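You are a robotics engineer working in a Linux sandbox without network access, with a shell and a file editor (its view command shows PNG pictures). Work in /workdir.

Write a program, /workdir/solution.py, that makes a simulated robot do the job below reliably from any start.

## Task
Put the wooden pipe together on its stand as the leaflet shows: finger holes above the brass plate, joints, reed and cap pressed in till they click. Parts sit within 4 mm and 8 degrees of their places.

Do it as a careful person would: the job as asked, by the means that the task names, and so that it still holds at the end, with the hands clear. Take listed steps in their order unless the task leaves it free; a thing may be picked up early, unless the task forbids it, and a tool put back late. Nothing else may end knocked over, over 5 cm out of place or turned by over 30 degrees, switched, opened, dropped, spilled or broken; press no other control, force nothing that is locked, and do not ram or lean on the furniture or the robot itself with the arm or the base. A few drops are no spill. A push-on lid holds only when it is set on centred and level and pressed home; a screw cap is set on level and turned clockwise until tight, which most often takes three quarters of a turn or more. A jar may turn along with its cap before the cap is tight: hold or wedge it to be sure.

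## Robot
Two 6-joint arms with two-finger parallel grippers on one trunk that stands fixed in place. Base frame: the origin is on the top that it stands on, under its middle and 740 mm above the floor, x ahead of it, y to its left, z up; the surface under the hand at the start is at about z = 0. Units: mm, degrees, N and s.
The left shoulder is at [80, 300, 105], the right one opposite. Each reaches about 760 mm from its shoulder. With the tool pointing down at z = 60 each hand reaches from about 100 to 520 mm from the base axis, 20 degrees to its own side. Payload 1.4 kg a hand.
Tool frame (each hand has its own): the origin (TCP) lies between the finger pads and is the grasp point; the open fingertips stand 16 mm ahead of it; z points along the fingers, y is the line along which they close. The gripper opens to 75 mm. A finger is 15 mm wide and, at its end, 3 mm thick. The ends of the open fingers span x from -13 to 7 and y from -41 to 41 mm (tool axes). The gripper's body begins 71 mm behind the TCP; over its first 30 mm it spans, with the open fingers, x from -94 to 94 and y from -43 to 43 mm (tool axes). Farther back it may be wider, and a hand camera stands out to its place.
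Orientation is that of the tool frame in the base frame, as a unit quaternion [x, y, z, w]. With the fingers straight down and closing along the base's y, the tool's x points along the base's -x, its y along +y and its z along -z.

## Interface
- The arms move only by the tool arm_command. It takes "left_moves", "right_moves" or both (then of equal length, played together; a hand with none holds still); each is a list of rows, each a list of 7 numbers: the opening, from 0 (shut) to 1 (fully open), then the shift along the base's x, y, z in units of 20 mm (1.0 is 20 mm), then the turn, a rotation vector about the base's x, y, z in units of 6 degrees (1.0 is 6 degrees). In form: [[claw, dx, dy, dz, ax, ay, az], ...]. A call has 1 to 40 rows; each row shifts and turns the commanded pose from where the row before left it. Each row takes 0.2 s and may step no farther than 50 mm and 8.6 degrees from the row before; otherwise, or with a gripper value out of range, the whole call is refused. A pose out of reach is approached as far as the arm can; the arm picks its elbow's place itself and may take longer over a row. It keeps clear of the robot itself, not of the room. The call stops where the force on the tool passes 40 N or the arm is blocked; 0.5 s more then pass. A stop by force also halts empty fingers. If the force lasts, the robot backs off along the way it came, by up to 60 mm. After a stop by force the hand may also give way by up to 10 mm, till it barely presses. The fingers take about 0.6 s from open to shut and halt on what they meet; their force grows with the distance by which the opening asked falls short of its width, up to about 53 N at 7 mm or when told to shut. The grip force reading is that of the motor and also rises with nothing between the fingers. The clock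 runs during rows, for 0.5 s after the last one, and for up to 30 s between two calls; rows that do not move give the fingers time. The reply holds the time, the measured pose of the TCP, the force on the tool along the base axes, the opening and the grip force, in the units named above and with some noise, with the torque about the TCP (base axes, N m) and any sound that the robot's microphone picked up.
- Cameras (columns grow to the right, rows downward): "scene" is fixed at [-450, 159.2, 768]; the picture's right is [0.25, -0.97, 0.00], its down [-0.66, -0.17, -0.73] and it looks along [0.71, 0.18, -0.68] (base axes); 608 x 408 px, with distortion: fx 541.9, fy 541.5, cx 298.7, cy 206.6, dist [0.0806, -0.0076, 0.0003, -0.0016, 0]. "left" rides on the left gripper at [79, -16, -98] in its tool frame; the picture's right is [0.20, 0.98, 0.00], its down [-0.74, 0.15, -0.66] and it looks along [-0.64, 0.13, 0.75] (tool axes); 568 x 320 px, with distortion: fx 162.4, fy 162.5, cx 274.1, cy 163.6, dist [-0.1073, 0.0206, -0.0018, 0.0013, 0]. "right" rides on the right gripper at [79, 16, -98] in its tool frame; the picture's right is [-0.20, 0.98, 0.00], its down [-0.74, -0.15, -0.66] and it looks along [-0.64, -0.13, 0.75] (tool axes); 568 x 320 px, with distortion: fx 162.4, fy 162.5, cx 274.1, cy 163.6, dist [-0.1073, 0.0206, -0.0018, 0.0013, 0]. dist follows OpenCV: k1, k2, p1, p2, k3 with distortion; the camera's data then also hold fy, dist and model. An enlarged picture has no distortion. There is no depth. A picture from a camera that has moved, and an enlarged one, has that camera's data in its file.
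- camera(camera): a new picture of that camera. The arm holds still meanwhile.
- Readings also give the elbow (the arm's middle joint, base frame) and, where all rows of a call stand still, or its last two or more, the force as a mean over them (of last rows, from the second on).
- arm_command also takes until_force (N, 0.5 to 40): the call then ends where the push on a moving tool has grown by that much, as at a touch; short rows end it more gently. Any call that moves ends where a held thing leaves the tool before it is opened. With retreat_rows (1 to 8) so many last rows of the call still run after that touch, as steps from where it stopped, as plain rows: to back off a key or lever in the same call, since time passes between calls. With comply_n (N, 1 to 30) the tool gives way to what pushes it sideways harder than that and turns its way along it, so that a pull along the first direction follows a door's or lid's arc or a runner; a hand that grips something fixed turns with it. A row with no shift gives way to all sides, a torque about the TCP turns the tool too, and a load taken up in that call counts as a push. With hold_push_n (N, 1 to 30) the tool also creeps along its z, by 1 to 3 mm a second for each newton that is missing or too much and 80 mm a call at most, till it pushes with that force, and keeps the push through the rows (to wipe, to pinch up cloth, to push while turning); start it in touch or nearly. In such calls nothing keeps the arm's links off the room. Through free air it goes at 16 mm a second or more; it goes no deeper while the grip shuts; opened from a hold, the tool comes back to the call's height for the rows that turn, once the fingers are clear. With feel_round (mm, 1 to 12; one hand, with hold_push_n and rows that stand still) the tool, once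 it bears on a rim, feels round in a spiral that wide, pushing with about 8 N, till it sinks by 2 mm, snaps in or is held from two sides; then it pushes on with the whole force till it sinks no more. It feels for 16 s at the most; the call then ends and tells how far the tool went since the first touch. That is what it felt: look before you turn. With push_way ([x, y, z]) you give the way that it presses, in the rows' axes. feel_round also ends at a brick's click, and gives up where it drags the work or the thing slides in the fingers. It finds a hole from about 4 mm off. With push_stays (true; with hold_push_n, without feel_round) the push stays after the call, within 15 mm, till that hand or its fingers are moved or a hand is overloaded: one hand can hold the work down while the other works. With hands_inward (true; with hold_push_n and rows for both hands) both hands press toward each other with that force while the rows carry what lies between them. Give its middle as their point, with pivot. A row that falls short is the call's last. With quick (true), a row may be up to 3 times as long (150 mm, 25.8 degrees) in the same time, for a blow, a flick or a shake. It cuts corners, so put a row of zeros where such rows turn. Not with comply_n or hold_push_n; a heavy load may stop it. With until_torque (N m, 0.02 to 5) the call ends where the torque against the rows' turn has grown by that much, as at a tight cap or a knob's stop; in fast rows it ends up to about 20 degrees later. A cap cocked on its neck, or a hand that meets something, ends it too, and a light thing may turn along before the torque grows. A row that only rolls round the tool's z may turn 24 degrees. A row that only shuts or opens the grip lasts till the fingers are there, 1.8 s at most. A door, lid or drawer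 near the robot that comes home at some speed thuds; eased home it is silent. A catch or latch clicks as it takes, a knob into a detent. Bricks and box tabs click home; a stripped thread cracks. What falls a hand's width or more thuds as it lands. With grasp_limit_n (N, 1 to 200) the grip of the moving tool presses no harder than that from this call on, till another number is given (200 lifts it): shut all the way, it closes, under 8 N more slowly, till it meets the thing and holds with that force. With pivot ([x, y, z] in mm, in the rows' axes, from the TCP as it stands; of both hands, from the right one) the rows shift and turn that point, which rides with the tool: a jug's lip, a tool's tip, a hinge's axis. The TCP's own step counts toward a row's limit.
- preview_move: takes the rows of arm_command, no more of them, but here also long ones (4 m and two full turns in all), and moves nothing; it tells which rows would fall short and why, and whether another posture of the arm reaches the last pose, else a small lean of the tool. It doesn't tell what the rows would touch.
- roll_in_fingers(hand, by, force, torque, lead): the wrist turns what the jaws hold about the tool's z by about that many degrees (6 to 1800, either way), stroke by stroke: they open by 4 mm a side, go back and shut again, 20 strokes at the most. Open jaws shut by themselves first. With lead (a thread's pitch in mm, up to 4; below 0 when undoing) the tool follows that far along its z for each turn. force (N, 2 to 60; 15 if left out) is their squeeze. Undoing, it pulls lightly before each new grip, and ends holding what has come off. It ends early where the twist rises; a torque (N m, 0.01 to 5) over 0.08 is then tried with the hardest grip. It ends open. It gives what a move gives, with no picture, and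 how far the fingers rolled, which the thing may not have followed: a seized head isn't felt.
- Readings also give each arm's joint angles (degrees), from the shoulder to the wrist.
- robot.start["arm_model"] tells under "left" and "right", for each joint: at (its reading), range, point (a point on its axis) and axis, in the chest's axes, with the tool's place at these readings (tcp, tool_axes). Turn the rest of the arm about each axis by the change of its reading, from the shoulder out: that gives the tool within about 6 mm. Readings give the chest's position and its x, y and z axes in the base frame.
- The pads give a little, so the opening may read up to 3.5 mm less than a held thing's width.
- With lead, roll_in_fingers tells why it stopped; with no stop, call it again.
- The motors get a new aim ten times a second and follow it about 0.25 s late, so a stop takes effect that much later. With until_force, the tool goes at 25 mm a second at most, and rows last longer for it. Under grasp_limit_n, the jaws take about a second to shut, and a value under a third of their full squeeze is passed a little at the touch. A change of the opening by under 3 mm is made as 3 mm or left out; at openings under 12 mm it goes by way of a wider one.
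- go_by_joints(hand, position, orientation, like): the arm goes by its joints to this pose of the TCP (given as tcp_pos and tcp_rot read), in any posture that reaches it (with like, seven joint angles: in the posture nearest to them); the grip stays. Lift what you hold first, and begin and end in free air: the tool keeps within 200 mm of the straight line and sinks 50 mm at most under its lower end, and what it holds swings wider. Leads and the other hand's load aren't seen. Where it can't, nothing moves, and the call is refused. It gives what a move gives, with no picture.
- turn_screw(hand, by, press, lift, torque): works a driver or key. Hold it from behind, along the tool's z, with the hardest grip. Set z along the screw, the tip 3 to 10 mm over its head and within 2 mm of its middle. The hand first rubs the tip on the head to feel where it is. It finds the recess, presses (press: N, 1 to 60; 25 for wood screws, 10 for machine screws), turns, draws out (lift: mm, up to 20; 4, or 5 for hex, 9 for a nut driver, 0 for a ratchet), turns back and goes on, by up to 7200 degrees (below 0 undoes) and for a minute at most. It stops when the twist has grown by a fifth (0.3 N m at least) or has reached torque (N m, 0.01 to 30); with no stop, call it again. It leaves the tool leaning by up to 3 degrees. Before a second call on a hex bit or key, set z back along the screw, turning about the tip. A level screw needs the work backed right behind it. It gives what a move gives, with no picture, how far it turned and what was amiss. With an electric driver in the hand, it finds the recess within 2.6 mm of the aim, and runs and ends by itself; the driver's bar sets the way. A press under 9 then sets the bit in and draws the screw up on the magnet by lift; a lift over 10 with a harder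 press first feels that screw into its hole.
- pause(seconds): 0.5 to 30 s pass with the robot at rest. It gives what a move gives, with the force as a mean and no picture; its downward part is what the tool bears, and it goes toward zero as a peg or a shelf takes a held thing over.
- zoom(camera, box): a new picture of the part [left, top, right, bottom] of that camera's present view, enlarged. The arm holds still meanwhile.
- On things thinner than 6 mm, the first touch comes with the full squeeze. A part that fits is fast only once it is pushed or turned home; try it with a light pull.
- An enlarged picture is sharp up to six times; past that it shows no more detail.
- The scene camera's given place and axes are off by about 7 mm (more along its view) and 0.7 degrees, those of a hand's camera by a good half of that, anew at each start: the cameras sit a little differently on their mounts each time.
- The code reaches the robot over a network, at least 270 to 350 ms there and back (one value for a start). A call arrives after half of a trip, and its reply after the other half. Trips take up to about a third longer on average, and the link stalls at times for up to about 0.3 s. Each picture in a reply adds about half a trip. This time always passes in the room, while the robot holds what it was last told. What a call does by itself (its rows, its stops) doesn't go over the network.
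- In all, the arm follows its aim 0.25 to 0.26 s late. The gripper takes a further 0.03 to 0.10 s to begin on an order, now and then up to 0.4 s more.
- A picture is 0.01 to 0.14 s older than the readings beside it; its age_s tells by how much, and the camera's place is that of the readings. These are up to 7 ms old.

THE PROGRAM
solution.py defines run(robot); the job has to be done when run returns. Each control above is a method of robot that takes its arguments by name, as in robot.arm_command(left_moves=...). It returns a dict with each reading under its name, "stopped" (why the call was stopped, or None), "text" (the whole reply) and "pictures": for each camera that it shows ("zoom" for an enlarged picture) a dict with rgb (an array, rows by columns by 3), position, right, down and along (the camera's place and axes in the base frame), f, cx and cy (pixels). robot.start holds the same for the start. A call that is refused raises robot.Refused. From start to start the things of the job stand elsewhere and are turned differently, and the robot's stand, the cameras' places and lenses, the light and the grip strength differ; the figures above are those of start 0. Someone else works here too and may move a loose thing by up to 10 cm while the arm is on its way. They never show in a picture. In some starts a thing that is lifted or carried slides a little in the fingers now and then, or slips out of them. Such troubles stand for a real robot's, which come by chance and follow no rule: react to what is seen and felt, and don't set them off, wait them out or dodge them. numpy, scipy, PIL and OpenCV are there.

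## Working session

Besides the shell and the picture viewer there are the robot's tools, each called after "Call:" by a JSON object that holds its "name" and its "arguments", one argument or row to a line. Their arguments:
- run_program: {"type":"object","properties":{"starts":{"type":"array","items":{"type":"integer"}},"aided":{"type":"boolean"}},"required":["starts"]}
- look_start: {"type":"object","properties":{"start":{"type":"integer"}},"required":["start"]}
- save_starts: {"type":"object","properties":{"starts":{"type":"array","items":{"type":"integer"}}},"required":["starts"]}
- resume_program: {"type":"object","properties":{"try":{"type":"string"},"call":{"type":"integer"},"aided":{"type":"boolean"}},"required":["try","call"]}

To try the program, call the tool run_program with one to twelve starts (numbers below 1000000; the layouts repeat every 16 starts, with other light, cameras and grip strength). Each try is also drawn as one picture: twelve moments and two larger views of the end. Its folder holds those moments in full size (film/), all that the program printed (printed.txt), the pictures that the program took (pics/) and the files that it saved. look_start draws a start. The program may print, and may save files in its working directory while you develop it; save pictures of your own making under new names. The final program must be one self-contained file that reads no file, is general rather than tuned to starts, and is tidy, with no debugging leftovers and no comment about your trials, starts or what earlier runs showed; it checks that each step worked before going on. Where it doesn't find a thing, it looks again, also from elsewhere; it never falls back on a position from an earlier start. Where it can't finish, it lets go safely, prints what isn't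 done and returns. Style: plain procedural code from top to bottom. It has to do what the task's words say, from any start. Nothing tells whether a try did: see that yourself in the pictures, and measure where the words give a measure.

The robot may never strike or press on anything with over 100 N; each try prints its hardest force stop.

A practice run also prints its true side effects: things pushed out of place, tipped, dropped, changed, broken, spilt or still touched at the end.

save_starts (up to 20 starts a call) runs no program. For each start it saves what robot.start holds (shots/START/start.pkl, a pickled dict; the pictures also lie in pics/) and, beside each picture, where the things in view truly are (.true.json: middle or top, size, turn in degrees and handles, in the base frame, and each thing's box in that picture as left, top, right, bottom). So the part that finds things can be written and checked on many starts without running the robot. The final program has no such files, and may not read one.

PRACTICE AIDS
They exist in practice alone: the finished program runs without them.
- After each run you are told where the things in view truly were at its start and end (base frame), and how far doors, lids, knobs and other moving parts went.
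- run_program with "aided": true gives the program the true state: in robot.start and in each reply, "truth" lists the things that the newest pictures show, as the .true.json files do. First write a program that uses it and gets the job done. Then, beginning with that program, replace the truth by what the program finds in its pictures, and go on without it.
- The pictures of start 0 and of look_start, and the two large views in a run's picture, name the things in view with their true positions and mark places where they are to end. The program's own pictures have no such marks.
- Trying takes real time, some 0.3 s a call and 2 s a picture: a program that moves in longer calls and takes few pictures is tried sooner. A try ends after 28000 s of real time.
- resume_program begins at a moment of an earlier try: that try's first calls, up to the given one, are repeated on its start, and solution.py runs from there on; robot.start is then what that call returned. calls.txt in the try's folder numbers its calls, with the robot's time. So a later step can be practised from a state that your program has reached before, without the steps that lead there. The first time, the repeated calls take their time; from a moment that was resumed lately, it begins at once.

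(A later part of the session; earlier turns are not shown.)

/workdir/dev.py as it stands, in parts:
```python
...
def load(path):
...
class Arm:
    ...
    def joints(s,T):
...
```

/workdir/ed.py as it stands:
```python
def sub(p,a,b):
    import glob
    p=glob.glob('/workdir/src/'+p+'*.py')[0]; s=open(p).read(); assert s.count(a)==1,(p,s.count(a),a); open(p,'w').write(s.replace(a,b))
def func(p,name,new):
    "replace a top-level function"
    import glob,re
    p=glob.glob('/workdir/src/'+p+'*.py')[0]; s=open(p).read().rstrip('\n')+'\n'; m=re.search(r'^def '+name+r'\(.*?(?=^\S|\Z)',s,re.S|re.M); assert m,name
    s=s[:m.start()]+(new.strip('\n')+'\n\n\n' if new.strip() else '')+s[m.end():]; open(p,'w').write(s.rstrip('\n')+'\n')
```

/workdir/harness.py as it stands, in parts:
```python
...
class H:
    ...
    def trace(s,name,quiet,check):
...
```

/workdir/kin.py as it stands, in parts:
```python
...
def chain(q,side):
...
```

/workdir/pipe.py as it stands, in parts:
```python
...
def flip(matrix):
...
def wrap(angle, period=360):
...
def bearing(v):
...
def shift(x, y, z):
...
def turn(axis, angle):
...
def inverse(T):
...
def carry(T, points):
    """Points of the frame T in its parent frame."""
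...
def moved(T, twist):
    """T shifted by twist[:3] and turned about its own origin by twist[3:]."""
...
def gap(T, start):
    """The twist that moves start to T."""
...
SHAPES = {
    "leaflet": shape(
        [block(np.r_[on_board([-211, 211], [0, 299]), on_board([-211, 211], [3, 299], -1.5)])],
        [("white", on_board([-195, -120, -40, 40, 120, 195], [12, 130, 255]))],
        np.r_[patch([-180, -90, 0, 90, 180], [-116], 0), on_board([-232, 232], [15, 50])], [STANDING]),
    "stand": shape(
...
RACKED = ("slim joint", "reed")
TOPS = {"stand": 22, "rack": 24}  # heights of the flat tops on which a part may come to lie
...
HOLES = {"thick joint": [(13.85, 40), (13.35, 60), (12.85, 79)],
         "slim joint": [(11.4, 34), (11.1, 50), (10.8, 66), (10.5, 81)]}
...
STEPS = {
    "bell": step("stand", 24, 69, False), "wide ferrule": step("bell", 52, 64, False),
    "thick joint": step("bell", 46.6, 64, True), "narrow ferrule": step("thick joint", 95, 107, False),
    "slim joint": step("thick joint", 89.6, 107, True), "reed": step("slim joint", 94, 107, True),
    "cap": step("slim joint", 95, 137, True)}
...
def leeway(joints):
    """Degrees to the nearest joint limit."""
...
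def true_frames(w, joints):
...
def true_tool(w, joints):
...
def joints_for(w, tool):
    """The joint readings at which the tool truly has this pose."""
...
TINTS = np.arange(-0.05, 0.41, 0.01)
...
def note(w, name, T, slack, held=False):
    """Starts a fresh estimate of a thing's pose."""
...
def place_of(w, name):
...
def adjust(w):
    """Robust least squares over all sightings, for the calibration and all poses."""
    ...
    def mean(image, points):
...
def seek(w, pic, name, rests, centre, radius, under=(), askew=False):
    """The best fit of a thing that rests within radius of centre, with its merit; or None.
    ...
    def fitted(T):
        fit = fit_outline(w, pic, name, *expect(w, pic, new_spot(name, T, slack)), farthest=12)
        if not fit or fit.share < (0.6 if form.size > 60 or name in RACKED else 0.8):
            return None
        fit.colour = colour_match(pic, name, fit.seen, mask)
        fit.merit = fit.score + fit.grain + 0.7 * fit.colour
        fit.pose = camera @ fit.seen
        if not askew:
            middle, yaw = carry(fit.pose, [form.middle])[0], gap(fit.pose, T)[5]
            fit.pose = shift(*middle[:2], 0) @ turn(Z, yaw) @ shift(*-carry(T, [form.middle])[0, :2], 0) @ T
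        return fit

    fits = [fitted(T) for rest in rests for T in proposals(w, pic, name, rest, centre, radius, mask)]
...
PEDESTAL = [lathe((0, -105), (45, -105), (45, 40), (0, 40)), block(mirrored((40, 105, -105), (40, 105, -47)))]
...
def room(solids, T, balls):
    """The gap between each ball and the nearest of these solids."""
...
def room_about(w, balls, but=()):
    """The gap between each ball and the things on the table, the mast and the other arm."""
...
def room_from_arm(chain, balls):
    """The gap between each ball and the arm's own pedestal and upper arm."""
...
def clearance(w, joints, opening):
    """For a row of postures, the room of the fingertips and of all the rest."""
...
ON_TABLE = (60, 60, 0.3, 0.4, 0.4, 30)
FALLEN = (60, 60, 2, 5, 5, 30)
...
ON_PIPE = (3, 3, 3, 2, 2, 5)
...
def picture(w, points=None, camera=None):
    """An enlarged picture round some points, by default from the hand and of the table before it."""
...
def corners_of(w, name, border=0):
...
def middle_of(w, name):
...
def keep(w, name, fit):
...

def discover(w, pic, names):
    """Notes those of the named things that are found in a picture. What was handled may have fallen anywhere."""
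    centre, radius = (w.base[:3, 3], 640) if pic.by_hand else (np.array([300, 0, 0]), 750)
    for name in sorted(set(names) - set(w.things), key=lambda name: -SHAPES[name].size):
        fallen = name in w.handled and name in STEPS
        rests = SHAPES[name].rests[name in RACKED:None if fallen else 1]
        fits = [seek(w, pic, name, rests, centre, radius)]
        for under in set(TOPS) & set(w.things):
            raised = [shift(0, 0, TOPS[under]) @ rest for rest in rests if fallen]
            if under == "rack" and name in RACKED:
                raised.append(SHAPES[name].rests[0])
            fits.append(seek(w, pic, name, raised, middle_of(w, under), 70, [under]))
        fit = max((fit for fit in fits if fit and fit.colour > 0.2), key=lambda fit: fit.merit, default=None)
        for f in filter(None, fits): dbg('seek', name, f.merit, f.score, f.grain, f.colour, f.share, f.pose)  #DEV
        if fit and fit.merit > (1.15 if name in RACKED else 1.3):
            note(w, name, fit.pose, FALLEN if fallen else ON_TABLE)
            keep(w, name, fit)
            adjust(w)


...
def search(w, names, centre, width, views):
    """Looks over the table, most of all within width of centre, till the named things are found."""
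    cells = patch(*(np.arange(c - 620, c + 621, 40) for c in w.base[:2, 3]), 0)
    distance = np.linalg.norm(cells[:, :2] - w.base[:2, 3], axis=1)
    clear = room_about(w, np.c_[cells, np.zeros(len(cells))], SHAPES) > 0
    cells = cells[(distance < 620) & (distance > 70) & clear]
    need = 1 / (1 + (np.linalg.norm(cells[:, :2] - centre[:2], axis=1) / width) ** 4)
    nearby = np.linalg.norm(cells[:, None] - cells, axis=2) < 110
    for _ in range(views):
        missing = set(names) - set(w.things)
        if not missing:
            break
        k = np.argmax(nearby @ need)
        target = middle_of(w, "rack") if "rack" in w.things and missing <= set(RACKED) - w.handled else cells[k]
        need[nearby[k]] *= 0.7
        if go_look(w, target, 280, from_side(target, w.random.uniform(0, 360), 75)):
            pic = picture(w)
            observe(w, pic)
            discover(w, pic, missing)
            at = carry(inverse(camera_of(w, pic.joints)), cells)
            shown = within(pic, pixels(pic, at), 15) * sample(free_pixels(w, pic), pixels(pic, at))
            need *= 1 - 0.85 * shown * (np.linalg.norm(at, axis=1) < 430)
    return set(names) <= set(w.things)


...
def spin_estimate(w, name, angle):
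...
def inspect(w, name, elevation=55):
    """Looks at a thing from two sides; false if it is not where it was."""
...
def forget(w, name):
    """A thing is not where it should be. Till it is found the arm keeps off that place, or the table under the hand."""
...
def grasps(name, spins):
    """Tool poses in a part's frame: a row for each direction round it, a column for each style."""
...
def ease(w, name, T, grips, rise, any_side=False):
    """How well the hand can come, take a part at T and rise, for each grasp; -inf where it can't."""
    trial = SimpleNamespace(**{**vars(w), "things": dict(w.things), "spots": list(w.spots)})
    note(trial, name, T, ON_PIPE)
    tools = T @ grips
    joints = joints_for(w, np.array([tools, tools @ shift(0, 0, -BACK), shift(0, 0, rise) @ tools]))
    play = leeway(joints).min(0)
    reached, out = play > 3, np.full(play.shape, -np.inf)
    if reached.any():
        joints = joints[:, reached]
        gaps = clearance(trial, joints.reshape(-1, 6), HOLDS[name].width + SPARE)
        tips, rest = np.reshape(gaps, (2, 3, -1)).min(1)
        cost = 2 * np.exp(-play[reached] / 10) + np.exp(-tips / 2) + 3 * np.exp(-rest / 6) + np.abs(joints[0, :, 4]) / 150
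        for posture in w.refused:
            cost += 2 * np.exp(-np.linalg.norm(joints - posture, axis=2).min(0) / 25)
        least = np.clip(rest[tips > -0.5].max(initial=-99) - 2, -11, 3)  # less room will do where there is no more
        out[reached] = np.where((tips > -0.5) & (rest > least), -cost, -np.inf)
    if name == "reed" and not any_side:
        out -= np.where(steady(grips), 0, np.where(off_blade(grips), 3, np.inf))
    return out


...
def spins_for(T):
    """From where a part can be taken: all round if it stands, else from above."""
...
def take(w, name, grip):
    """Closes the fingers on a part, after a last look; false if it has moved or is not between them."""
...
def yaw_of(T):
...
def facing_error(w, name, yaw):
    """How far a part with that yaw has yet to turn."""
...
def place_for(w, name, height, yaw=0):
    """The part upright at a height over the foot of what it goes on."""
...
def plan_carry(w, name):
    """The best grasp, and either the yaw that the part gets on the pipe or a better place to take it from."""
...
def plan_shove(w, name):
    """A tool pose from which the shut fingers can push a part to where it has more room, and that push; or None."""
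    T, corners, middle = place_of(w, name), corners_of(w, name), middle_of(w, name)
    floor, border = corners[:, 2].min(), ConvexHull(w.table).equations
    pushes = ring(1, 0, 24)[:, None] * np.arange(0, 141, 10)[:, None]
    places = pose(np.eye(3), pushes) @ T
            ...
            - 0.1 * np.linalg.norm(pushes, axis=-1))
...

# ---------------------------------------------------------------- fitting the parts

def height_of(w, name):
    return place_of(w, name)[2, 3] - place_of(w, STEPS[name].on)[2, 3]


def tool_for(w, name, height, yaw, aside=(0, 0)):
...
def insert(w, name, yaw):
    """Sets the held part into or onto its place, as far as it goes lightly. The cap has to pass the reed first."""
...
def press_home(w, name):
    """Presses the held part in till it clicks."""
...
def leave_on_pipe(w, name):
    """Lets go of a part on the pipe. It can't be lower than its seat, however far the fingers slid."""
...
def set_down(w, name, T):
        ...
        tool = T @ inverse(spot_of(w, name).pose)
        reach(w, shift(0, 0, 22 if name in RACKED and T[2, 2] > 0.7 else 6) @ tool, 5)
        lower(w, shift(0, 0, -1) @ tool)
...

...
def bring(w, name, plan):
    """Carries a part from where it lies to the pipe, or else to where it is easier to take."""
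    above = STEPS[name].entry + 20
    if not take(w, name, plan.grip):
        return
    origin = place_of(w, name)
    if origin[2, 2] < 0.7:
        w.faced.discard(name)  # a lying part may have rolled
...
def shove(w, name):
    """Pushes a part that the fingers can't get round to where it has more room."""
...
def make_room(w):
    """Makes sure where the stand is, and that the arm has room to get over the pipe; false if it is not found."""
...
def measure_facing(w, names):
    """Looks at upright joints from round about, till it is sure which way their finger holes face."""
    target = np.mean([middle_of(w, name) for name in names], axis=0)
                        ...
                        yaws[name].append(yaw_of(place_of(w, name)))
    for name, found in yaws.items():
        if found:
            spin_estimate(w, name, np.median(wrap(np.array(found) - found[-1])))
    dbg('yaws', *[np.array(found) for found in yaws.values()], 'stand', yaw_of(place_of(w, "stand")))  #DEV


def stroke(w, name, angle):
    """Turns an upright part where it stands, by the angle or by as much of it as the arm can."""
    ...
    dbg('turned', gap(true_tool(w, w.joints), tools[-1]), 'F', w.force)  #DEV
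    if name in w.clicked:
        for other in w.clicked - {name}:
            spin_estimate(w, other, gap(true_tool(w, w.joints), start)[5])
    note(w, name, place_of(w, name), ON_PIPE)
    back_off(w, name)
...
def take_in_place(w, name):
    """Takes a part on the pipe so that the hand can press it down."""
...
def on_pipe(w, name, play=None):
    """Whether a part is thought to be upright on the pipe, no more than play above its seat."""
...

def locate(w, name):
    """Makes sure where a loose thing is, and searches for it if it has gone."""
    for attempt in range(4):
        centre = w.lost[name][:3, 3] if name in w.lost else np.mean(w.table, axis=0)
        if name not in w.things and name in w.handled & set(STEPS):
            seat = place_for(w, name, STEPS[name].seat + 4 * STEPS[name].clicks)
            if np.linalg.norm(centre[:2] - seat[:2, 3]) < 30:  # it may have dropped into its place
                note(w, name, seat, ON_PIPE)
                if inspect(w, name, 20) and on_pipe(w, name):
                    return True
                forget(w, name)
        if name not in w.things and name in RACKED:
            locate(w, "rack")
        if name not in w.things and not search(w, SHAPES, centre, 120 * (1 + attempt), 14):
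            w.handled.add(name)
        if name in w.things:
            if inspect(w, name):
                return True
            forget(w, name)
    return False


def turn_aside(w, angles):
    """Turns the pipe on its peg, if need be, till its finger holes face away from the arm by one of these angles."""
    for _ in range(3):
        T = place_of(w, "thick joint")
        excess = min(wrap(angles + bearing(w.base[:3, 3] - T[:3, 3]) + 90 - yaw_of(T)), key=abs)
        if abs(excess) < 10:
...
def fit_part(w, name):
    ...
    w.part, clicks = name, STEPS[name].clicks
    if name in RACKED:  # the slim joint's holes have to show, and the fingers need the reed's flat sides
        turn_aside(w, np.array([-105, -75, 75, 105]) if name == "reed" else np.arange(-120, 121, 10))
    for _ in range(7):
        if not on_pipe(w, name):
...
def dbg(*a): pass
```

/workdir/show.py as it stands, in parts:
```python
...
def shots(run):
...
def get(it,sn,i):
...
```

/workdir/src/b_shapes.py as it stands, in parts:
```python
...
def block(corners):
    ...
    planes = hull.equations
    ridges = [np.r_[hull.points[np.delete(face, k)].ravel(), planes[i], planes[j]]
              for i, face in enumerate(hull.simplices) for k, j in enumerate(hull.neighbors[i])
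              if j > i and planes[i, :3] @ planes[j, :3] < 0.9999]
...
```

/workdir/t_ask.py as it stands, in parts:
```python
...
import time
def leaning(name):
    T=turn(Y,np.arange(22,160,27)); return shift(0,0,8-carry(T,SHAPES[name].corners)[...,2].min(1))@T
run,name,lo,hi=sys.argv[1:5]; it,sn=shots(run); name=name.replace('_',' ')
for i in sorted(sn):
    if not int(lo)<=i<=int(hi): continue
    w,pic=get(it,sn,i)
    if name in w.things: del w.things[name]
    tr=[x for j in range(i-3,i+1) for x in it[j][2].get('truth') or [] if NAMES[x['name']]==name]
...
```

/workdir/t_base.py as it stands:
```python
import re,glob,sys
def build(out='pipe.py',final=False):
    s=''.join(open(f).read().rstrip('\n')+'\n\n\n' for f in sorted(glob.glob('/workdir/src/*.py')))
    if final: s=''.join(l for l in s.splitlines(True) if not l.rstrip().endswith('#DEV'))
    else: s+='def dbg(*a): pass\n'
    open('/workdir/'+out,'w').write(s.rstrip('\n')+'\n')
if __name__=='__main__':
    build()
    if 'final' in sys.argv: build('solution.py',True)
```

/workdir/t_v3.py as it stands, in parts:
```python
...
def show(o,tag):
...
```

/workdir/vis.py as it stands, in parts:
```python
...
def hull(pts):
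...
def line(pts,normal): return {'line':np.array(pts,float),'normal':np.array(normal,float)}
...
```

```bash
cd /workdir && cat > /tmp/e2.py <<'EOF'
from ed import *
sub('g_','''        fit.merit = fit.score + fit.grain + 0.7 * fit.colour
        fit.pose = camera @ fit.seen
        if not askew:
            middle, yaw = carry(fit.pose, [form.middle])[0], gap(fit.pose, T)[5]
            fit.pose = shift(*middle[:2], 0) @ turn(Z, yaw) @ shift(*-carry(T, [form.middle])[0, :2], 0) @ T
        return fit
''','''        fit.merit = fit.score + fit.grain + 0.7 * fit.colour - 0.25 * askew
        fit.pose = camera @ fit.seen
        if askew:
            return fit if -5 < carry(fit.pose, form.corners)[:, 2].min() < 35 else None
        middle, yaw = carry(fit.pose, [form.middle])[0], gap(fit.pose, T)[5]
        fit.pose = shift(*middle[:2], 0) @ turn(Z, yaw) @ shift(*-carry(T, [form.middle])[0, :2], 0) @ T
        return fit
''')
sub('j_','''def discover(w, pic, names):''','''def leaning(name):
    """Ways in which a part may lean on something or lie across it."""
    tilted = turn(Y, np.arange(22, 160, 27))
    return shift(0, 0, 8 - carry(tilted, SHAPES[name].corners)[..., 2].min(1)) @ tilted


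def discover(w, pic, names):''')
sub('j_','''        for under in set(TOPS) & set(w.things):
''','''        if fallen:
            fits.append(seek(w, pic, name, leaning(name), centre, radius, [*TOPS, "leaflet"], askew=True))
        for under in set(TOPS) & set(w.things):
''')
sub('m_','''    for name, found in yaws.items():
        if found:
            spin_estimate(w, name, np.median(wrap(np.array(found) - found[-1])))
    dbg('yaws', *[np.array(found) for found in yaws.values()], 'stand', yaw_of(place_of(w, "stand")))  #DEV
''','''    seen = [name for name in names if yaws[name]]
    for name in seen:
        spin_estimate(w, name, np.median(wrap(np.array(yaws[name]) - yaws[name][-1])))
    dbg('yaws', *[np.array(found) for found in yaws.values()], 'stand', yaw_of(place_of(w, "stand")))  #DEV
    return seen
''')
sub('m_','''"""Looks at upright joints from round about, till it is sure which way their finger holes face."""''','''"""Looks at upright joints from round about to see which way they face; gives those whose holes showed."""''')
sub('m_','''    if name in w.clicked:
        for other in w.clicked - {name}:
            spin_estimate(w, other, gap(true_tool(w, w.joints), start)[5])
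''','''    for other in RACKED:
        if name == "thick joint" and on_pipe(w, other):
            spin_estimate(w, other, gap(true_tool(w, w.joints), start)[5])
''')
func('m_','turn_aside','')
func('m_','face','''
def holes_aside(w):
    """The angle from the direction of the arm to that of the thick joint's finger holes."""
    T = place_of(w, "thick joint")
    return wrap(yaw_of(T) - 90 - bearing(w.base[:3, 3] - T[:3, 3]))


def turn_aside(w, angles):
    """Turns the pipe on its peg, if need be, till its finger holes face away from the arm by one of these angles."""
    for _ in range(3):
        excess = min(wrap(angles - holes_aside(w)), key=abs)
        if abs(excess) < 10:
            break
        stroke(w, "thick joint", excess)
        measure_facing(w, ["thick joint"])


def face(w, name):
    """Turns a joint on the pipe till its finger holes are over the plate, or the reed till its flat side is."""
    for _ in range(10):
        if name == "thick joint":
            measure_facing(w, [name])
        elif name == "slim joint":  # each of the two may turn along with the other, so both have to show
            seen = measure_facing(w, ["thick joint", name])
            if "thick joint" not in seen:
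                stroke(w, "thick joint", -np.copysign(100, holes_aside(w)))
                continue
            if name not in seen:
                w.faced.discard(name)
        error = facing_error(w, name, yaw_of(place_of(w, name))) if name in w.faced else 100
        dbg('facing error', error)  #DEV
        if name == "reed":
            turn_aside(w, SIDE_ON + error / 2)
        if abs(error) < (2 if name in HOLES else 4):
            return True
        stroke(w, name, error)
        if name == "reed":
            inspect(w, name, 20)
    return False
''')
sub('m_','''# ---------------------------------------------------------------- fitting the parts

''','''# ---------------------------------------------------------------- fitting the parts

SIDE_ON = np.array([-105, -75, 75, 105])  # turns of the pipe at which the fingers get at the reed's flat sides


''')
sub('m_','''    if name in RACKED:  # the slim joint's holes have to show, and the fingers need the reed's flat sides
        turn_aside(w, np.array([-105, -75, 75, 105]) if name == "reed" else np.arange(-120, 121, 10))
''','''    if name in RACKED:  # the slim joint's holes will have to show
        turn_aside(w, SIDE_ON if name == "reed" else np.arange(-110, 111, 10))
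''')
func('m_','fetch','''
def in_rack(T):
    return T[2, 2] > 0.9 and 4 < T[2, 3] < 16


def fetch(w, name):
    """Finds a part and brings it to the pipe. In the rack it is first turned, so that it arrives facing right."""
    misses = 0
    for _ in range(14):
        if not locate(w, name) or on_pipe(w, name):
            return
        racked = name in RACKED and in_rack(place_of(w, name))
        if racked and name in HOLES:
            measure_facing(w, [name])
        if racked and name not in w.faced and stroke(w, name, 120):
            continue
        plan = plan_carry(w, name)
        if plan and racked and plan.relay is None and name in w.faced:
            error = facing_error(w, name, plan.yaw)
            if abs(error) > 1 and stroke(w, name, error):
                continue
        if not racked and (not plan or misses == 3):
            shove(w, name)
            misses = 0
        elif plan and take(w, name, plan.grip):
            bring(w, name, plan)
        else:
            misses += 1
        if on_pipe(w, name) or (name == "bell" and not make_room(w)):
            return
''')
sub('m_','''    """Carries a part from where it lies to the pipe, or else to where it is easier to take."""
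    above = STEPS[name].entry + 20
    if not take(w, name, plan.grip):
        return
    origin = place_of(w, name)
''','''    """Carries a part that was just taken to the pipe, or else to where it is easier to take."""
    origin, above = place_of(w, name), STEPS[name].entry + 20
''')
sub('m_','22 if name in RACKED and T[2, 2] > 0.7 else 6','22 if in_rack(T) else 6')
EOF
PYTHONPATH=. python3 /tmp/e2.py && python3 t_base.py && cat > t_fp.py <<'EOF'
"false positives of the askew search: parts removed from the estimate, on normal pictures"
from show import *
for run in sys.argv[1:]:
    it,sn=shots(run); L=open(f'runs/{run}/trace.txt').read().split('\n')
    idx=[i for i in sorted(sn) if i>70 and it[i][1]['camera']!='scene' and it[i][1]['box'][2]-it[i][1]['box'][0]>300][::3][:14]
    for i in idx:
        w,pic=get(it,sn,i); out=[]
        for name in STEPS:
            f=seek(w,pic,name,leaning(name),w.base[:3,3],640,['stand','rack','leaflet'],True)
            if f and f.colour>.2 and f.merit>1.05: out.append('%s%s %.2f c%.2f n%d %s'%(name,'' if name in w.things else '(lost)',f.merit,f.colour,f.count,carry(f.pose,[SHAPES[name].middle])[0].round()))
        print(run,i,out,flush=True)
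EOF
(OMP_NUM_THREADS=1 python3 t_fp.py 026_start50 026_start53 026_start54 > tmp/a48.txt &  OMP_NUM_THREADS=1 python3 t_fp.py 026_start55 026_start57 026_start51 > tmp/a59.txt; wait); cat tmp/a48.txt tmp/a59.txt | grep -v "\[\]$"; cat tmp/a48.txt tmp/a59.txt | wc -l
```

```text
026_start50 600 ['wide ferrule 1.43 c0.47 n57 [ 462.0  287.0   16.0]']
026_start50 615 ['cap 1.06 c0.45 n47 [ 390.0  448.0   42.0]']
026_start50 624 ['narrow ferrule 1.07 c0.59 n72 [ 355.0  215.0   17.0]', 'slim joint(lost) 1.12 c0.47 n84 [ 363.0  212.0   53.0]']
026_start50 642 ['wide ferrule 1.36 c0.38 n54 [ 498.0  286.0   32.0]']
026_start50 657 ['narrow ferrule 1.51 c0.71 n93 [ 365.0  222.0   38.0]']
026_start53 73 ['wide ferrule(lost) 1.37 c0.34 n73 [363.0 -76.0  22.0]', 'cap 1.35 c0.50 n38 [ 241.0 -308.0   27.0]']
026_start53 144 ['narrow ferrule 1.19 c0.27 n51 [ 382.0 -290.0   21.0]']
026_start53 495 ['slim joint(lost) 1.26 c0.47 n95 [ 282.0 -455.0   59.0]']
026_start53 504 ['wide ferrule 1.15 c0.23 n82 [ 201.0 -457.0   29.0]', 'narrow ferrule 1.32 c0.21 n33 [  92.0 -872.0   25.0]', 'cap 1.22 c0.46 n63 [ 303.0 -459.0   37.0]']
026_start53 513 ['wide ferrule 1.21 c0.35 n92 [ 303.0 -458.0   21.0]']
026_start53 619 ['narrow ferrule 1.10 c0.28 n66 [ 567.0 -550.0   26.0]']
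026_start54 344 ['narrow ferrule 1.17 c0.30 n60 [ 530.0 -254.0   47.0]']
026_start54 491 ['narrow ferrule 1.33 c0.23 n70 [ 448.0 -528.0   25.0]']
026_start54 518 ['cap 1.08 c0.37 n63 [ 463.0 -380.0   26.0]']
026_start54 539 ['slim joint(lost) 1.05 c0.44 n115 [ 533.0 -276.0   40.0]', 'cap 1.09 c0.31 n86 [ 491.0 -245.0   39.0]']
026_start54 558 ['slim joint(lost) 1.10 c0.42 n68 [ 536.0 -274.0   15.0]', 'cap 1.07 c0.23 n85 [ 490.0 -256.0   36.0]']
026_start54 588 ['wide ferrule 1.28 c0.31 n72 [ 562.0 -332.0   35.0]']
026_start54 597 ['narrow ferrule 1.10 c0.25 n75 [ 305.0 -468.0   31.0]', 'cap 1.73 c0.57 n52 [ 238.0 -340.0    9.0]']
026_start55 102 ['wide ferrule 1.31 c0.20 n54 [ 310.0    1.0   35.0]']
026_start55 482 ['slim joint(lost) 1.24 c0.54 n80 [ 472.0 -301.0   50.0]']
026_start55 503 ['narrow ferrule 1.32 c0.63 n81 [ 491.0 -272.0   37.0]', 'slim joint(lost) 1.54 c0.70 n103 [ 464.0 -286.0   51.0]', 'cap 1.13 c0.34 n97 [ 397.0 -245.0   49.0]']
026_start55 521 ['wide ferrule 1.28 c0.21 n50 [ 393.0 -675.0   17.0]']
026_start55 533 ['slim joint(lost) 1.29 c0.60 n99 [ 476.0 -289.0   57.0]']
026_start55 542 ['slim joint(lost) 1.45 c0.38 n80 [ 600.0 -240.0   61.0]']
026_start57 485 ['wide ferrule 1.48 c0.43 n94 [ 548.0 -354.0   20.0]']
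026_start57 1040 ['wide ferrule 1.37 c0.29 n37 [ 475.0 -759.0   18.0]']
026_start57 1077 ['cap(lost) 1.30 c0.59 n37 [ 640.0 -359.0   23.0]']
026_start51 125 ['narrow ferrule 1.07 c0.43 n103 [ 317.0 -271.0   33.0]', 'cap 1.37 c0.59 n89 [ 308.0 -272.0   46.0]']
026_start51 146 ['bell(lost) 1.60 c0.62 n180 [ 296.0 -285.0   43.0]']
026_start51 173 ['bell(lost) 1.54 c0.60 n180 [ 296.0 -284.0   43.0]', 'narrow ferrule 1.17 c0.35 n59 [ 316.0 -224.0   18.0]']
026_start51 191 ['bell(lost) 1.52 c0.58 n143 [ 296.0 -285.0   43.0]', 'narrow ferrule 1.25 c0.29 n50 [ 326.0 -249.0   31.0]']
026_start51 218 ['bell(lost) 1.56 c0.63 n183 [ 295.0 -284.0   44.0]', 'wide ferrule 1.15 c0.30 n94 [ 333.0 -406.0   23.0]', 'slim joint 1.10 c0.61 n48 [ 293.0 -252.0   46.0]', 'cap 1.08 c0.32 n81 [ 332.0 -393.0   52.0]']
026_start51 228 ['wide ferrule 1.26 c0.25 n64 [ 533.0 -196.0   23.0]', 'slim joint 1.38 c0.27 n75 [ 514.0 -156.0   70.0]']
026_start51 347 ['bell 1.08 c0.36 n82 [ 187.0  266.0   36.0]']
76
```

```bash
cd /workdir && cat > /tmp/e3.py <<'EOF'
from ed import *
sub('g_',' - 0.25 * askew\n','\n')
func('j_','discover','''
def discover(w, pic, names, askew=False):
    """Notes those of the named things that are found in a picture. What was handled may have fallen anywhere."""
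    centre, radius = (w.base[:3, 3], 640) if pic.by_hand else (np.array([300, 0, 0]), 750)
    for name in sorted(set(names) - set(w.things), key=lambda name: -SHAPES[name].size):
        fallen = name in w.handled and name in STEPS
        rests = SHAPES[name].rests[name in RACKED:None if fallen else 1]
        fits = [seek(w, pic, name, rests, centre, radius)]
        for under in set(TOPS) & set(w.things):
            raised = [shift(0, 0, TOPS[under]) @ rest for rest in rests if fallen]
            if under == "rack" and name in RACKED:
                raised.append(SHAPES[name].rests[0])
            fits.append(seek(w, pic, name, raised, middle_of(w, under), 70, [under]))
        for f in filter(None, fits): dbg('seek', name, f.merit, f.score, f.grain, f.colour, f.share, f.pose)  #DEV
        fit = best_of(fits, 1.15 if name in RACKED else 1.3)
        if askew and fallen and not fit:
            fits = [seek(w, pic, name, leaning(name), centre, radius, [*TOPS, "leaflet"], askew=True)]
            for f in filter(None, fits): dbg('askew', name, f.merit, f.score, f.grain, f.colour, f.share, f.pose)  #DEV
            fit = best_of(fits, 1.6 if SHAPES[name].size > 40 else 1.75)
        if fit:
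            note(w, name, fit.pose, FALLEN if fallen else ON_TABLE)
            keep(w, name, fit)
            adjust(w)
''')
sub('j_','''def leaning(name):''','''def best_of(fits, least):
    fits = [fit for fit in fits if fit and fit.colour > 0.2 and fit.merit > least]
    return max(fits, key=lambda fit: fit.merit, default=None)


def leaning(name):''')
sub('j_','''    for _ in range(views):
        missing''','''    for view in range(views):
        missing''')
sub('j_','discover(w, pic, missing)','discover(w, pic, missing, askew=view > 2)')
func('m_','locate','''
def locate(w, name):
    """Makes sure where a loose thing is, and searches for it if it has gone."""
    if name in w.things and inspect(w, name):
        return True
    if name in w.things:
        forget(w, name)
    centre = w.lost[name][:3, 3] if name in w.lost else np.mean(w.table, axis=0)
    if name in w.handled and name in STEPS:
        seat = place_for(w, name, STEPS[name].seat + 4 * STEPS[name].clicks)
        if np.linalg.norm(centre[:2] - seat[:2, 3]) < 30:  # it may have dropped into its place
            note(w, name, seat, ON_PIPE)
            if inspect(w, name, 20) and on_pipe(w, name):
                return True
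            forget(w, name)
    if name in RACKED:
        locate(w, "rack")
    for width in (120, 120, 240, 360, 480):
        search(w, SHAPES, centre, width, 14)
        if name not in w.things:
            w.handled.add(name)
        elif inspect(w, name):
            return True
        else:
            forget(w, name)
    return False
''')
EOF
PYTHONPATH=. python3 /tmp/e3.py && python3 t_base.py && cat t_plan5.py; sed -n '/DROPPED cap/,$p' runs/026_start57/trace.txt | grep -v "recheck\|seek\|observe\|travel(\|go_look\| -> " | cut -c1-150 | head -40; ls runs/026_start57/*.pkl | tail -8
```

```text
from t_util import *
import pipe,time
from multiprocessing import Pool
C=pickle.load(open('tmp/none.pkl','rb'))
def work(c):
    n,s,on,g,w=c; out=[]; pipe.dbg=lambda *a: out.append(a); t=time.process_time(); plan=plan_carry(w,n); a=out[0]; t1=time.process_time()
    T=place_of(w,n); d=T[:3,3]-w.base[:3,3]; kind='plan' if plan else 'none'
    if not plan:
        sh=plan_shove(w,n); t2=time.process_time()
        if sh:
            T2=shift(*sh[1]-15*unit(sh[1]))@T; T2[2,3]-=corners_of(w,n)[:,2].min(); note(w,n,T2,FALLEN); kind='shove' if plan_carry(w,n) else 'shove2'
    return n,on,round(g),kind,int(a[-2]),round(np.hypot(*d[:2])),round(wrap(bearing(T[:3,2])-bearing(d))),t1-t,(0 if plan else t2-t1)
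if __name__=='__main__':
    with Pool(2) as p: R=p.map(work,[c for c in C if len(sys.argv)<2 or c[0][:4] in sys.argv])
    for n in STEPS: print(n,{k:sum(r[3]==k for r in R if r[0]==n) for k in('plan','shove','shove2','none')},'left',[(r[3],'S' if r[1] else r[2],*r[4:7]) for r in R if r[0]==n and r[3] in('none','shove2')])
    print(max(r[-2] for r in R),max(r[-1] for r in R))
1036 1576.1           DROPPED cap 39 53 T[ 460.2 -361.4  239.0]
1036 1576.1       forget(cap)
1037 1577.5     locate(cap)
1037 1577.5       search({..},[ 473.8 -401.1    7.0],120,14)
1080 1657.1       inspect(cap)
1086 1667.5         twins cap 4.40 3.69
1086 1667.5     plan cap -inf pick -inf put -inf spin -0.03 az 5 tilt 0.00 roll 0 h [24 -2  8  0] feasible 0 109
1086 1667.5     CHECKPOINT 1086 shove
1086 1667.5     shove(cap)
1086 1667.5     locate(cap)
1086 1667.5       inspect(cap)
1092 1680.0         twins cap 4.37 3.67
1092 1680.0     plan cap -inf pick -inf put -inf spin -0.04 az 5 tilt 0.00 roll 0 h [24 -2  8  0] feasible 0 109
1092 1680.0     CHECKPOINT 1092 shove
1092 1680.0     shove(cap)
1092 1680.0     locate(cap)
1092 1680.0       inspect(cap)
1098 1693.8         twins cap 4.24 3.57
1098 1693.8     plan cap -inf pick -inf put -inf spin -0.04 az 5 tilt 0.00 roll 0 h [24 -2  8  0] feasible 0 109
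1098 1693.8     CHECKPOINT 1098 shove
1098 1693.8     shove(cap)
1098 1693.8     locate(cap)
1098 1693.8       inspect(cap)
1104 1705.6         twins cap 4.25 3.13
1104 1705.6     plan cap -inf pick -inf put -inf spin -0.04 az 5 tilt 0.00 roll 0 h [24 -2  8  0] feasible 0 109
1104 1705.6     CHECKPOINT 1104 shove
1104 1705.6     shove(cap)
1104 1705.6     locate(cap)
1104 1705.6       inspect(cap)
1110 1717.0         twins cap 4.42 3.61
1110 1717.0     plan cap -inf pick -inf put -inf spin -0.03 az 5 tilt 0.00 roll 0 h [24 -2  8  0] feasible 0 109
1110 1717.0     CHECKPOINT 1110 shove
1110 1717.0     shove(cap)
1110 1717.0     locate(cap)
1110 1717.0       inspect(cap)
1116 1728.6         twins cap 4.29 3.18
1116 1728.6     plan cap -inf pick -inf put -inf spin -0.03 az 5 tilt 0.00 roll 0 h [24 -2  8  0] feasible 0 109
1116 1728.6     CHECKPOINT 1116 shove
1116 1728.6     shove(cap)
1116 1728.6     locate(cap)
runs/026_start57/w_726.pkl
runs/026_start57/w_746.pkl
runs/026_start57/w_773.pkl
runs/026_start57/w_79.pkl
runs/026_start57/w_823.pkl
runs/026_start57/w_924.pkl
runs/026_start57/w_962.pkl
runs/026_start57/w_984.pkl
```

```bash
cd /workdir && cat > /tmp/c57.py <<'EOF'
from show import *
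import pipe
w=pickle.load(open('runs/026_start57/w_1086.pkl','rb'))
L=place_of(w,'leaflet'); print('cap in leaflet frame',carry(inverse(L),[middle_of(w,'cap')]),'axis',(inverse(L)@place_of(w,'cap'))[:3,2], 'base',carry(inverse(L),[w.base[:3,3]]), np.linalg.norm(middle_of(w,'cap')[:2]-w.base[:2,3]))
T=place_of(w,'cap'); g=grasps('cap',spins_for(T)); j=joints_for(w,T@g); ok=leeway(j)>3; print('reachable',ok.sum()); t,r=clearance(w,j[ok],40); print(np.sort(t)[-5:],np.sort(r)[-5:])
it,sn=shots('026_start57')
EOF
PYTHONPATH=. python3 /tmp/c57.py;  OMP_NUM_THREADS=1 python3 show.py 026_start57 1071-1092 c=3 k=1
```

```text
Traceback (most recent call last):
  File "/tmp/c57.py", line 1, in <module>
    from show import *
  File "/workdir/show.py", line 2, in <module>
    from t_util import *
  File "/workdir/t_util.py", line 2, in <module>
    import numpy as np, cv2
ModuleNotFoundError: No module named 'cv2'
```

View /workdir/tmp/m.png

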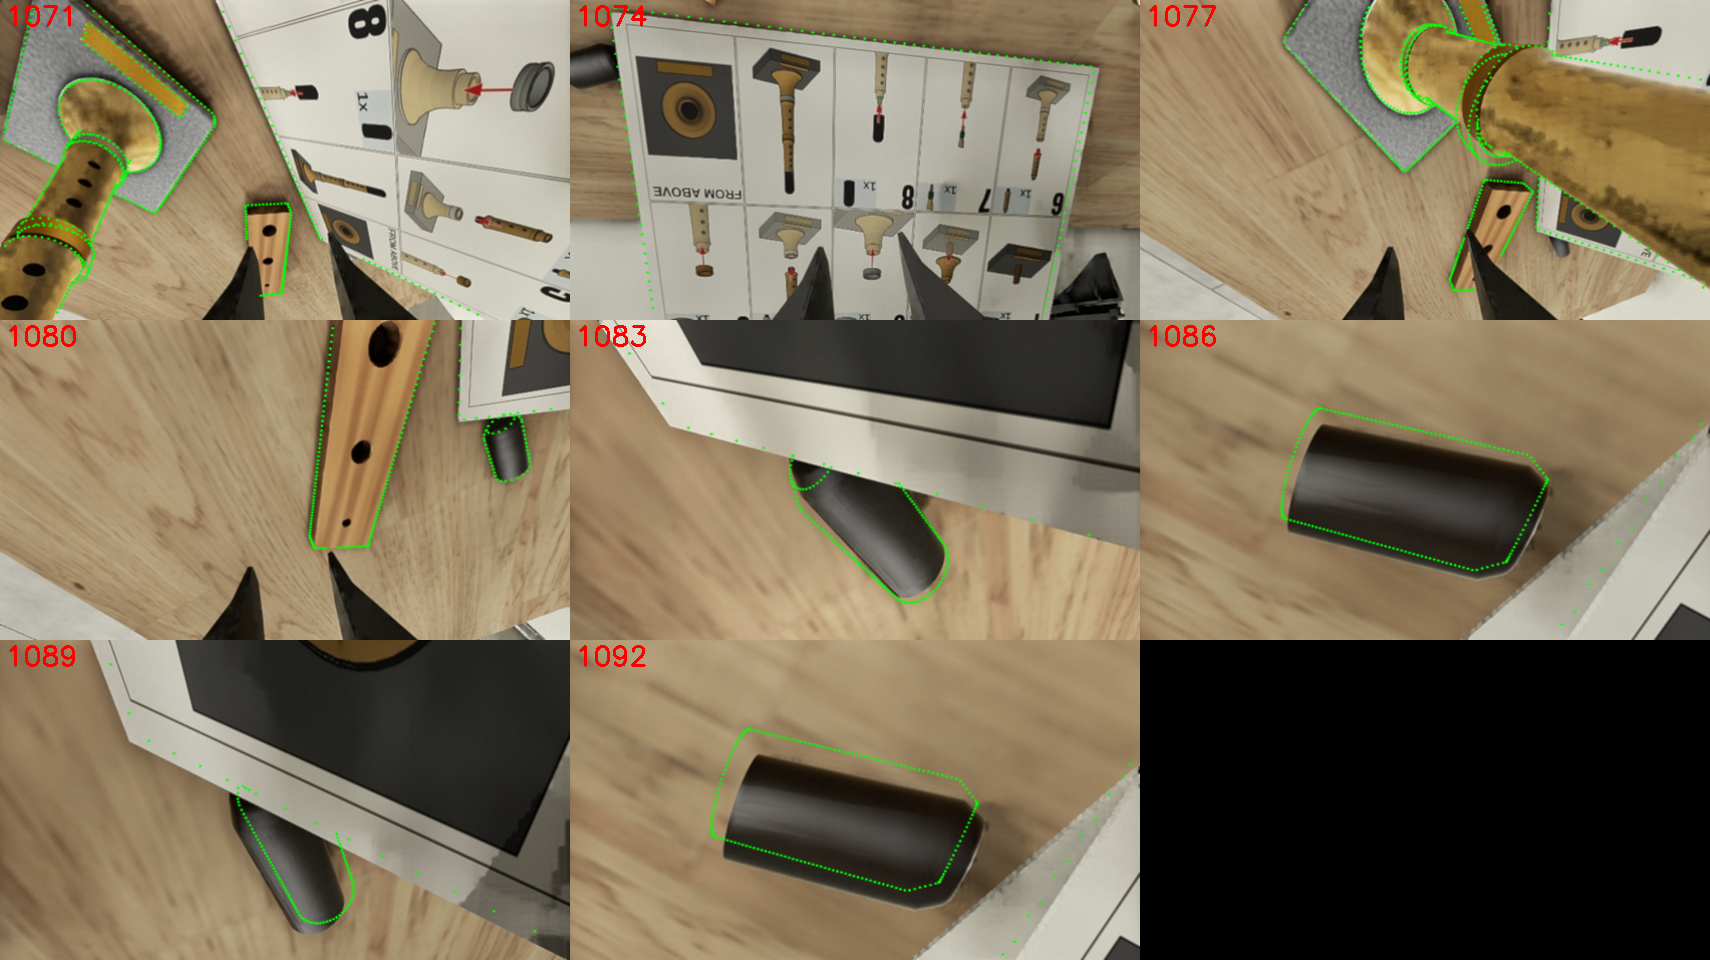

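```bash
cd /workdir && cp /tmp/c57.py t_c57.py && python3 t_c57.py
```

```text
cap in leaflet frame [[246.4 -55.6   7.6]] axis [-0.9 -0.3  0.0] base [[-184.2 -447.4  104.4]] 582.2275496877528
reachable 91
[-1.9 -1.8 -1.5 -1.4 -0.7] [-14.2 -11.8 -10.9  -6.5  -2.3]
```

```bash
cd /workdir && cat > tmp/e4.py <<'EOF'
import sys; sys.path.insert(0,'/workdir')
from ed import *
sub('l_','''    note(trial, name, T, ON_PIPE)
''','''    note(trial, name, T, ON_PIPE)
    trial.floor = min(0, corners_of(trial, name)[:, 2].min())  # the table is no higher than what lies on it
''')
sub('l_','floor, border = corners[:, 2].min(), ConvexHull','floor, border = max(0, corners[:, 2].min()), ConvexHull')
EOF
python3 tmp/e4.py && python3 t_base.py && cat >> t_c57.py <<'EOF'
pipe.dbg=lambda *a: print(*[x for x in a if not isinstance(x,np.ndarray) or x.size<9])
p=plan_carry(w,'cap'); print(p and p.relay)
EOF
python3 t_c57.py; cat t_base.py; awk 'length>120' pipe.py | grep -v "#DEV" | cut -c1-170
```

```text
cap in leaflet frame [[246.4 -55.6   7.6]] axis [-0.9 -0.3  0.0] base [[-184.2 -447.4  104.4]] 582.2275496877528
reachable 91
[-1.9 -1.8 -1.5 -1.4 -0.7] [-14.2 -11.8 -10.9  -6.5  -2.3]
plan cap -inf pick -inf put -inf spin -0.03273145957096945 az 5 tilt 0.0 roll 0 h [24 -2  8  0] feasible 0 109
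None
import re,glob,sys
def build(out='pipe.py',final=False):
    s=''.join(open(f).read().rstrip('\n')+'\n\n\n' for f in sorted(glob.glob('/workdir/src/*.py')))
    if final: s=''.join(l for l in s.splitlines(True) if not l.rstrip().endswith('#DEV'))
    else: s+='def dbg(*a): pass\n'
    open('/workdir/'+out,'w').write(s.rstrip('\n')+'\n')
if __name__=='__main__':
    build()
    if 'final' in sys.argv: build('solution.py',True)
        np.add.at(sums, index, flip(slopes) @ (information / (1 + flip(miss) @ information @ miss / tolerance)) @ slopes)
    return np.minimum(room(PEDESTAL, shift(*chain[0, 0, :3, 3]), balls), np.linalg.norm(at, axis=-1) - 42 - balls[..., 3])
    lifts = w.random.normal([0, 0, 90, 0, 0, 0], [50, 50, 60, 10, 10, 10], (400, 6)) * w.random.uniform(0.3, 1.2, (400, 1))
    return (room_about(w, line[apart]) > 0).all() and (room_from_arm(true_frames(w, joints[None]), line[None]) > 0).all()
    """Looks at the stand from postures that tell most about the arm; false if it keeps showing elsewhere than expected."""
        cost = 2 * np.exp(-play[reached] / 10) + np.exp(-tips / 2) + 3 * np.exp(-rest / 6) + np.abs(joints[0, :, 4]) / 150
        if clicks and on_pipe(w, name) and (name == "cap" or face(w, name) or name == "reed") and take_in_place(w, name):
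        tints=np.zeros((2, len(TINTS), len(TINTS))), part=None, width=0, slipped=False, clicked=set(), handled=set(), refused=[], floor=120, margin=20)
```

```bash
cd /workdir && cat >> t_c57.py <<'EOF'
print(corners_of(w,'cap')[:,2].min())
tools=T@g; J=joints_for(w,np.array([tools,tools@shift(0,0,-BACK),shift(0,0,40)@tools])); play=leeway(J).min(0); ok=play>3; print(ok.sum())
w.floor=-4.5; t,r=np.reshape(clearance(w,J[:,ok].reshape(-1,6),40),(2,3,-1)); tl=np.degrees(np.arccos(-g[...,2,2]))[ok]
for k in np.argsort(-np.minimum(t.min(0)+5,r.min(0)))[:8]: print(t[:,k],r[:,k],tl[k],np.argwhere(ok)[k])
EOF
python3 t_c57.py | tail -10
```

```text
-3.852303035642862
89
[-4.5  4.7 16.5] [-2.3  1.1  3.0] 67.5 [  3  37]
[-4.9 -2.3 14.7] [-10.9  -0.0  -2.8] 60.00000000000001 [  3  33]
[-4.5 -2.0  7.0] [-11.8   3.7  -1.6] 67.5 [  3  39]
[-4.9 -7.8  5.2] [-14.2   2.7  -5.9] 60.00000000000001 [  3  35]
[-1.5 -5.4 13.7] [-14.9 -10.5  -9.0] 60.00000000000001 [  1  33]
[-1.0 -8.1  5.9] [-16.0  -7.3  -9.0] 67.5 [  1  39]
[-5.2 -7.6 13.1] [-17.8  -1.9  -5.2] 52.5 [  3  29]
[-5.2 -9.7  3.6] [-18.5   0.8  -7.6] 52.5 [  3  31]
```

```bash
cd /workdir && cat > tmp/e5.py <<'EOF'
import sys; sys.path.insert(0,'/workdir')
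from ed import *
sub('f_','''        np.add.at(sums, index, flip(slopes) @ (information / (1 + flip(miss) @ information @ miss / tolerance)) @ slopes)
''','''        trusted = information / (1 + flip(miss) @ information @ miss / tolerance)
        np.add.at(sums, index, flip(slopes) @ trusted @ slopes)
''')
sub('h_','''    return np.minimum(room(PEDESTAL, shift(*chain[0, 0, :3, 3]), balls), np.linalg.norm(at, axis=-1) - 42 - balls[..., 3])
''','''    from_upper_arm = np.linalg.norm(at, axis=-1) - 42 - balls[..., 3]
    return np.minimum(room(PEDESTAL, shift(*chain[0, 0, :3, 3]), balls), from_upper_arm)
''')
sub('h_','''    lifts = w.random.normal([0, 0, 90, 0, 0, 0], [50, 50, 60, 10, 10, 10], (400, 6)) * w.random.uniform(0.3, 1.2, (400, 1))
    lifted = joints_for(w, moved(tools, lifts))
''','''    lifts = w.random.normal([0, 0, 90, 0, 0, 0], [50, 50, 60, 10, 10, 10], (400, 6))
    lifted = joints_for(w, moved(tools, lifts * w.random.uniform(0.3, 1.2, (400, 1))))
''')
sub('j_','''    return (room_about(w, line[apart]) > 0).all() and (room_from_arm(true_frames(w, joints[None]), line[None]) > 0).all()
''','''    gaps = np.r_[room_about(w, line[apart]), room_from_arm(true_frames(w, joints[None]), line[None])[0]]
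    return (gaps > 0).all()
''')
sub('j_','''"""Looks at the stand from postures that tell most about the arm; false if it keeps showing elsewhere than expected."""''','''"""Looks at the stand from postures that tell most about the arm; false if it too often fails to show."""''')
sub('l_','''        cost = 2 * np.exp(-play[reached] / 10) + np.exp(-tips / 2) + 3 * np.exp(-rest / 6) + np.abs(joints[0, :, 4]) / 150
''','''        cost = 2 * np.exp(-play[reached] / 10) + np.abs(joints[0, :, 4]) / 150
        cost += np.exp(-tips / 2) + 3 * np.exp(-rest / 6)
''')
sub('m_','''        if clicks and on_pipe(w, name) and (name == "cap" or face(w, name) or name == "reed") and take_in_place(w, name):
            press_home(w, name)
            leave_on_pipe(w, name)
''','''        if clicks and on_pipe(w, name) and (name == "cap" or face(w, name)) and take_in_place(w, name):
            press_home(w, name)
            leave_on_pipe(w, name)
''')
sub('z_','''        tints=np.zeros((2, len(TINTS), len(TINTS))), part=None, width=0, slipped=False, clicked=set(), handled=set(), refused=[], floor=120, margin=20)
''','''        tints=np.zeros((2, len(TINTS), len(TINTS))),  # counts of the table's colours, for the two cameras
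        part=None, width=0, slipped=False,  # the part in work, how wide it was when taken, and whether it is gone
        clicked=set(), handled=set(), refused=[],  # parts that clicked or were moved; postures that failed
        floor=120, margin=20)  # the height to stay above, and the room to keep on the way
''')
EOF
python3 tmp/e5.py && python3 t_base.py && cat > t_lint.py <<'EOF'
import ast,sys,re,builtins
from t_base import build
build('tmp/final.py',True); s=open('tmp/final.py').read(); t=ast.parse(s)
loads={n.id for n in ast.walk(t) if isinstance(n,ast.Name) and isinstance(n.ctx,ast.Load)}
glob_=set()
for n in t.body:
    if isinstance(n,ast.FunctionDef): glob_.add(n.name)
    elif isinstance(n,ast.Assign): glob_|={x.id for g in n.targets for x in ast.walk(g) if isinstance(x,ast.Name)}
    elif isinstance(n,(ast.Import,ast.ImportFrom)): glob_|={(a.asname or a.name) for a in n.names}
print('unused globals',glob_-loads)
for f in t.body:
    if isinstance(f,ast.FunctionDef):
        st={x.id for x in ast.walk(f) if isinstance(x,ast.Name) and isinstance(x.ctx,ast.Store)}|{a.arg for x in ast.walk(f) if isinstance(x,ast.arguments) for a in x.args+x.kwonlyargs+[x.vararg,x.kwarg] if a}|{x.name for x in ast.walk(f) if isinstance(x,(ast.FunctionDef,ast.ExceptHandler)) and x is not f}
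        ld={x.id for x in ast.walk(f) if isinstance(x,ast.Name) and isinstance(x.ctx,ast.Load)}
        if st-ld-{'_'}: print(f.name,'unused',st-ld-{'_'})
        if ld-st-glob_-set(dir(builtins)): print(f.name,'UNDEFINED',ld-st-glob_-set(dir(builtins)))
        if st&glob_: print(f.name,'shadows',st&glob_)
attrs=set(re.findall(r'\.(\w+)',s))
for x in ast.walk(t):
    if isinstance(x,ast.Call) and getattr(x.func,'id','')=='SimpleNamespace':
        for k in x.keywords:
            if k.arg and k.arg not in attrs: print('unused attr',k.arg)
print([i+1 for i,l in enumerate(s.split('\n')) if len(l)>120],len(s.split('\n')),'lines', 'dbg' in s, 'DEV' in s)
EOF
python3 t_lint.py
```

```text
unused globals {'run'}
block shadows {'face'}
solve_joints shadows {'reach'}
dotted shadows {'step'}
lathe_edges shadows {'keep', 'step'}
outline shadows {'step'}
shown_edges shadows {'keep', 'step'}
nearest_edges shadows {'reach'}
slide shadows {'reach'}
fit_outline shadows {'step', 'reach'}
adjust shadows {'step'}
proposals shadows {'keep', 'step'}
rows_for shadows {'step'}
straight shadows {'step'}
unused attr prior
[] 2110 lines False False
```

```bash
cd /workdir && cat > tmp/e6.py <<'EOF'
import sys,re,glob; sys.path.insert(0,'/workdir')
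from ed import *
def every(a,b):
    n=0
    for p in glob.glob('/workdir/src/*.py'):
        s=open(p).read(); s,k=re.subn(a,b,s); n+=k; open(p,'w').write(s)
    print(a,n)
every(r'(?<![\w.])step\(','fitting(')
every(r'(?<![\w.])keep\(','record(')
every(r'(?<![\w.])reach\(','go_exactly(')
sub('b_','np.delete(face, k)','np.delete(triangle, k)')
sub('b_','for i, face in enumerate(hull.simplices)','for i, triangle in enumerate(hull.simplices)')
sub('m_','''    for _ in range(10):
        if name == "thick joint":''','''    for tolerance in np.linspace(2 if name in HOLES else 4, 6.5, 10):
        if name == "thick joint":''')
sub('m_','if abs(error) < (2 if name in HOLES else 4):','if abs(error) < tolerance:')
EOF
python3 tmp/e6.py && python3 t_base.py && python3 t_lint.py && grep -n "fitting(" src/b_shapes.py && grep -n "reach(\|keep(" harness.py t_*.py show.py | head
```

```text
(?<![\w.])step\( 8
(?<![\w.])keep\( 6
(?<![\w.])reach\( 9
unused globals {'run'}
unused attr prior
[] 2110 lines False False
138:def fitting(on, seat, entry, clicks):
151:    "bell": fitting("stand", 24, 69, False), "wide ferrule": fitting("bell", 52, 64, False),
152:    "thick joint": fitting("bell", 46.6, 64, True), "narrow ferrule": fitting("thick joint", 95, 107, False),
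153:    "slim joint": fitting("thick joint", 89.6, 107, True), "reed": fitting("slim joint", 94, 107, True),
154:    "cap": fitting("slim joint", 95, 137, True)}
```

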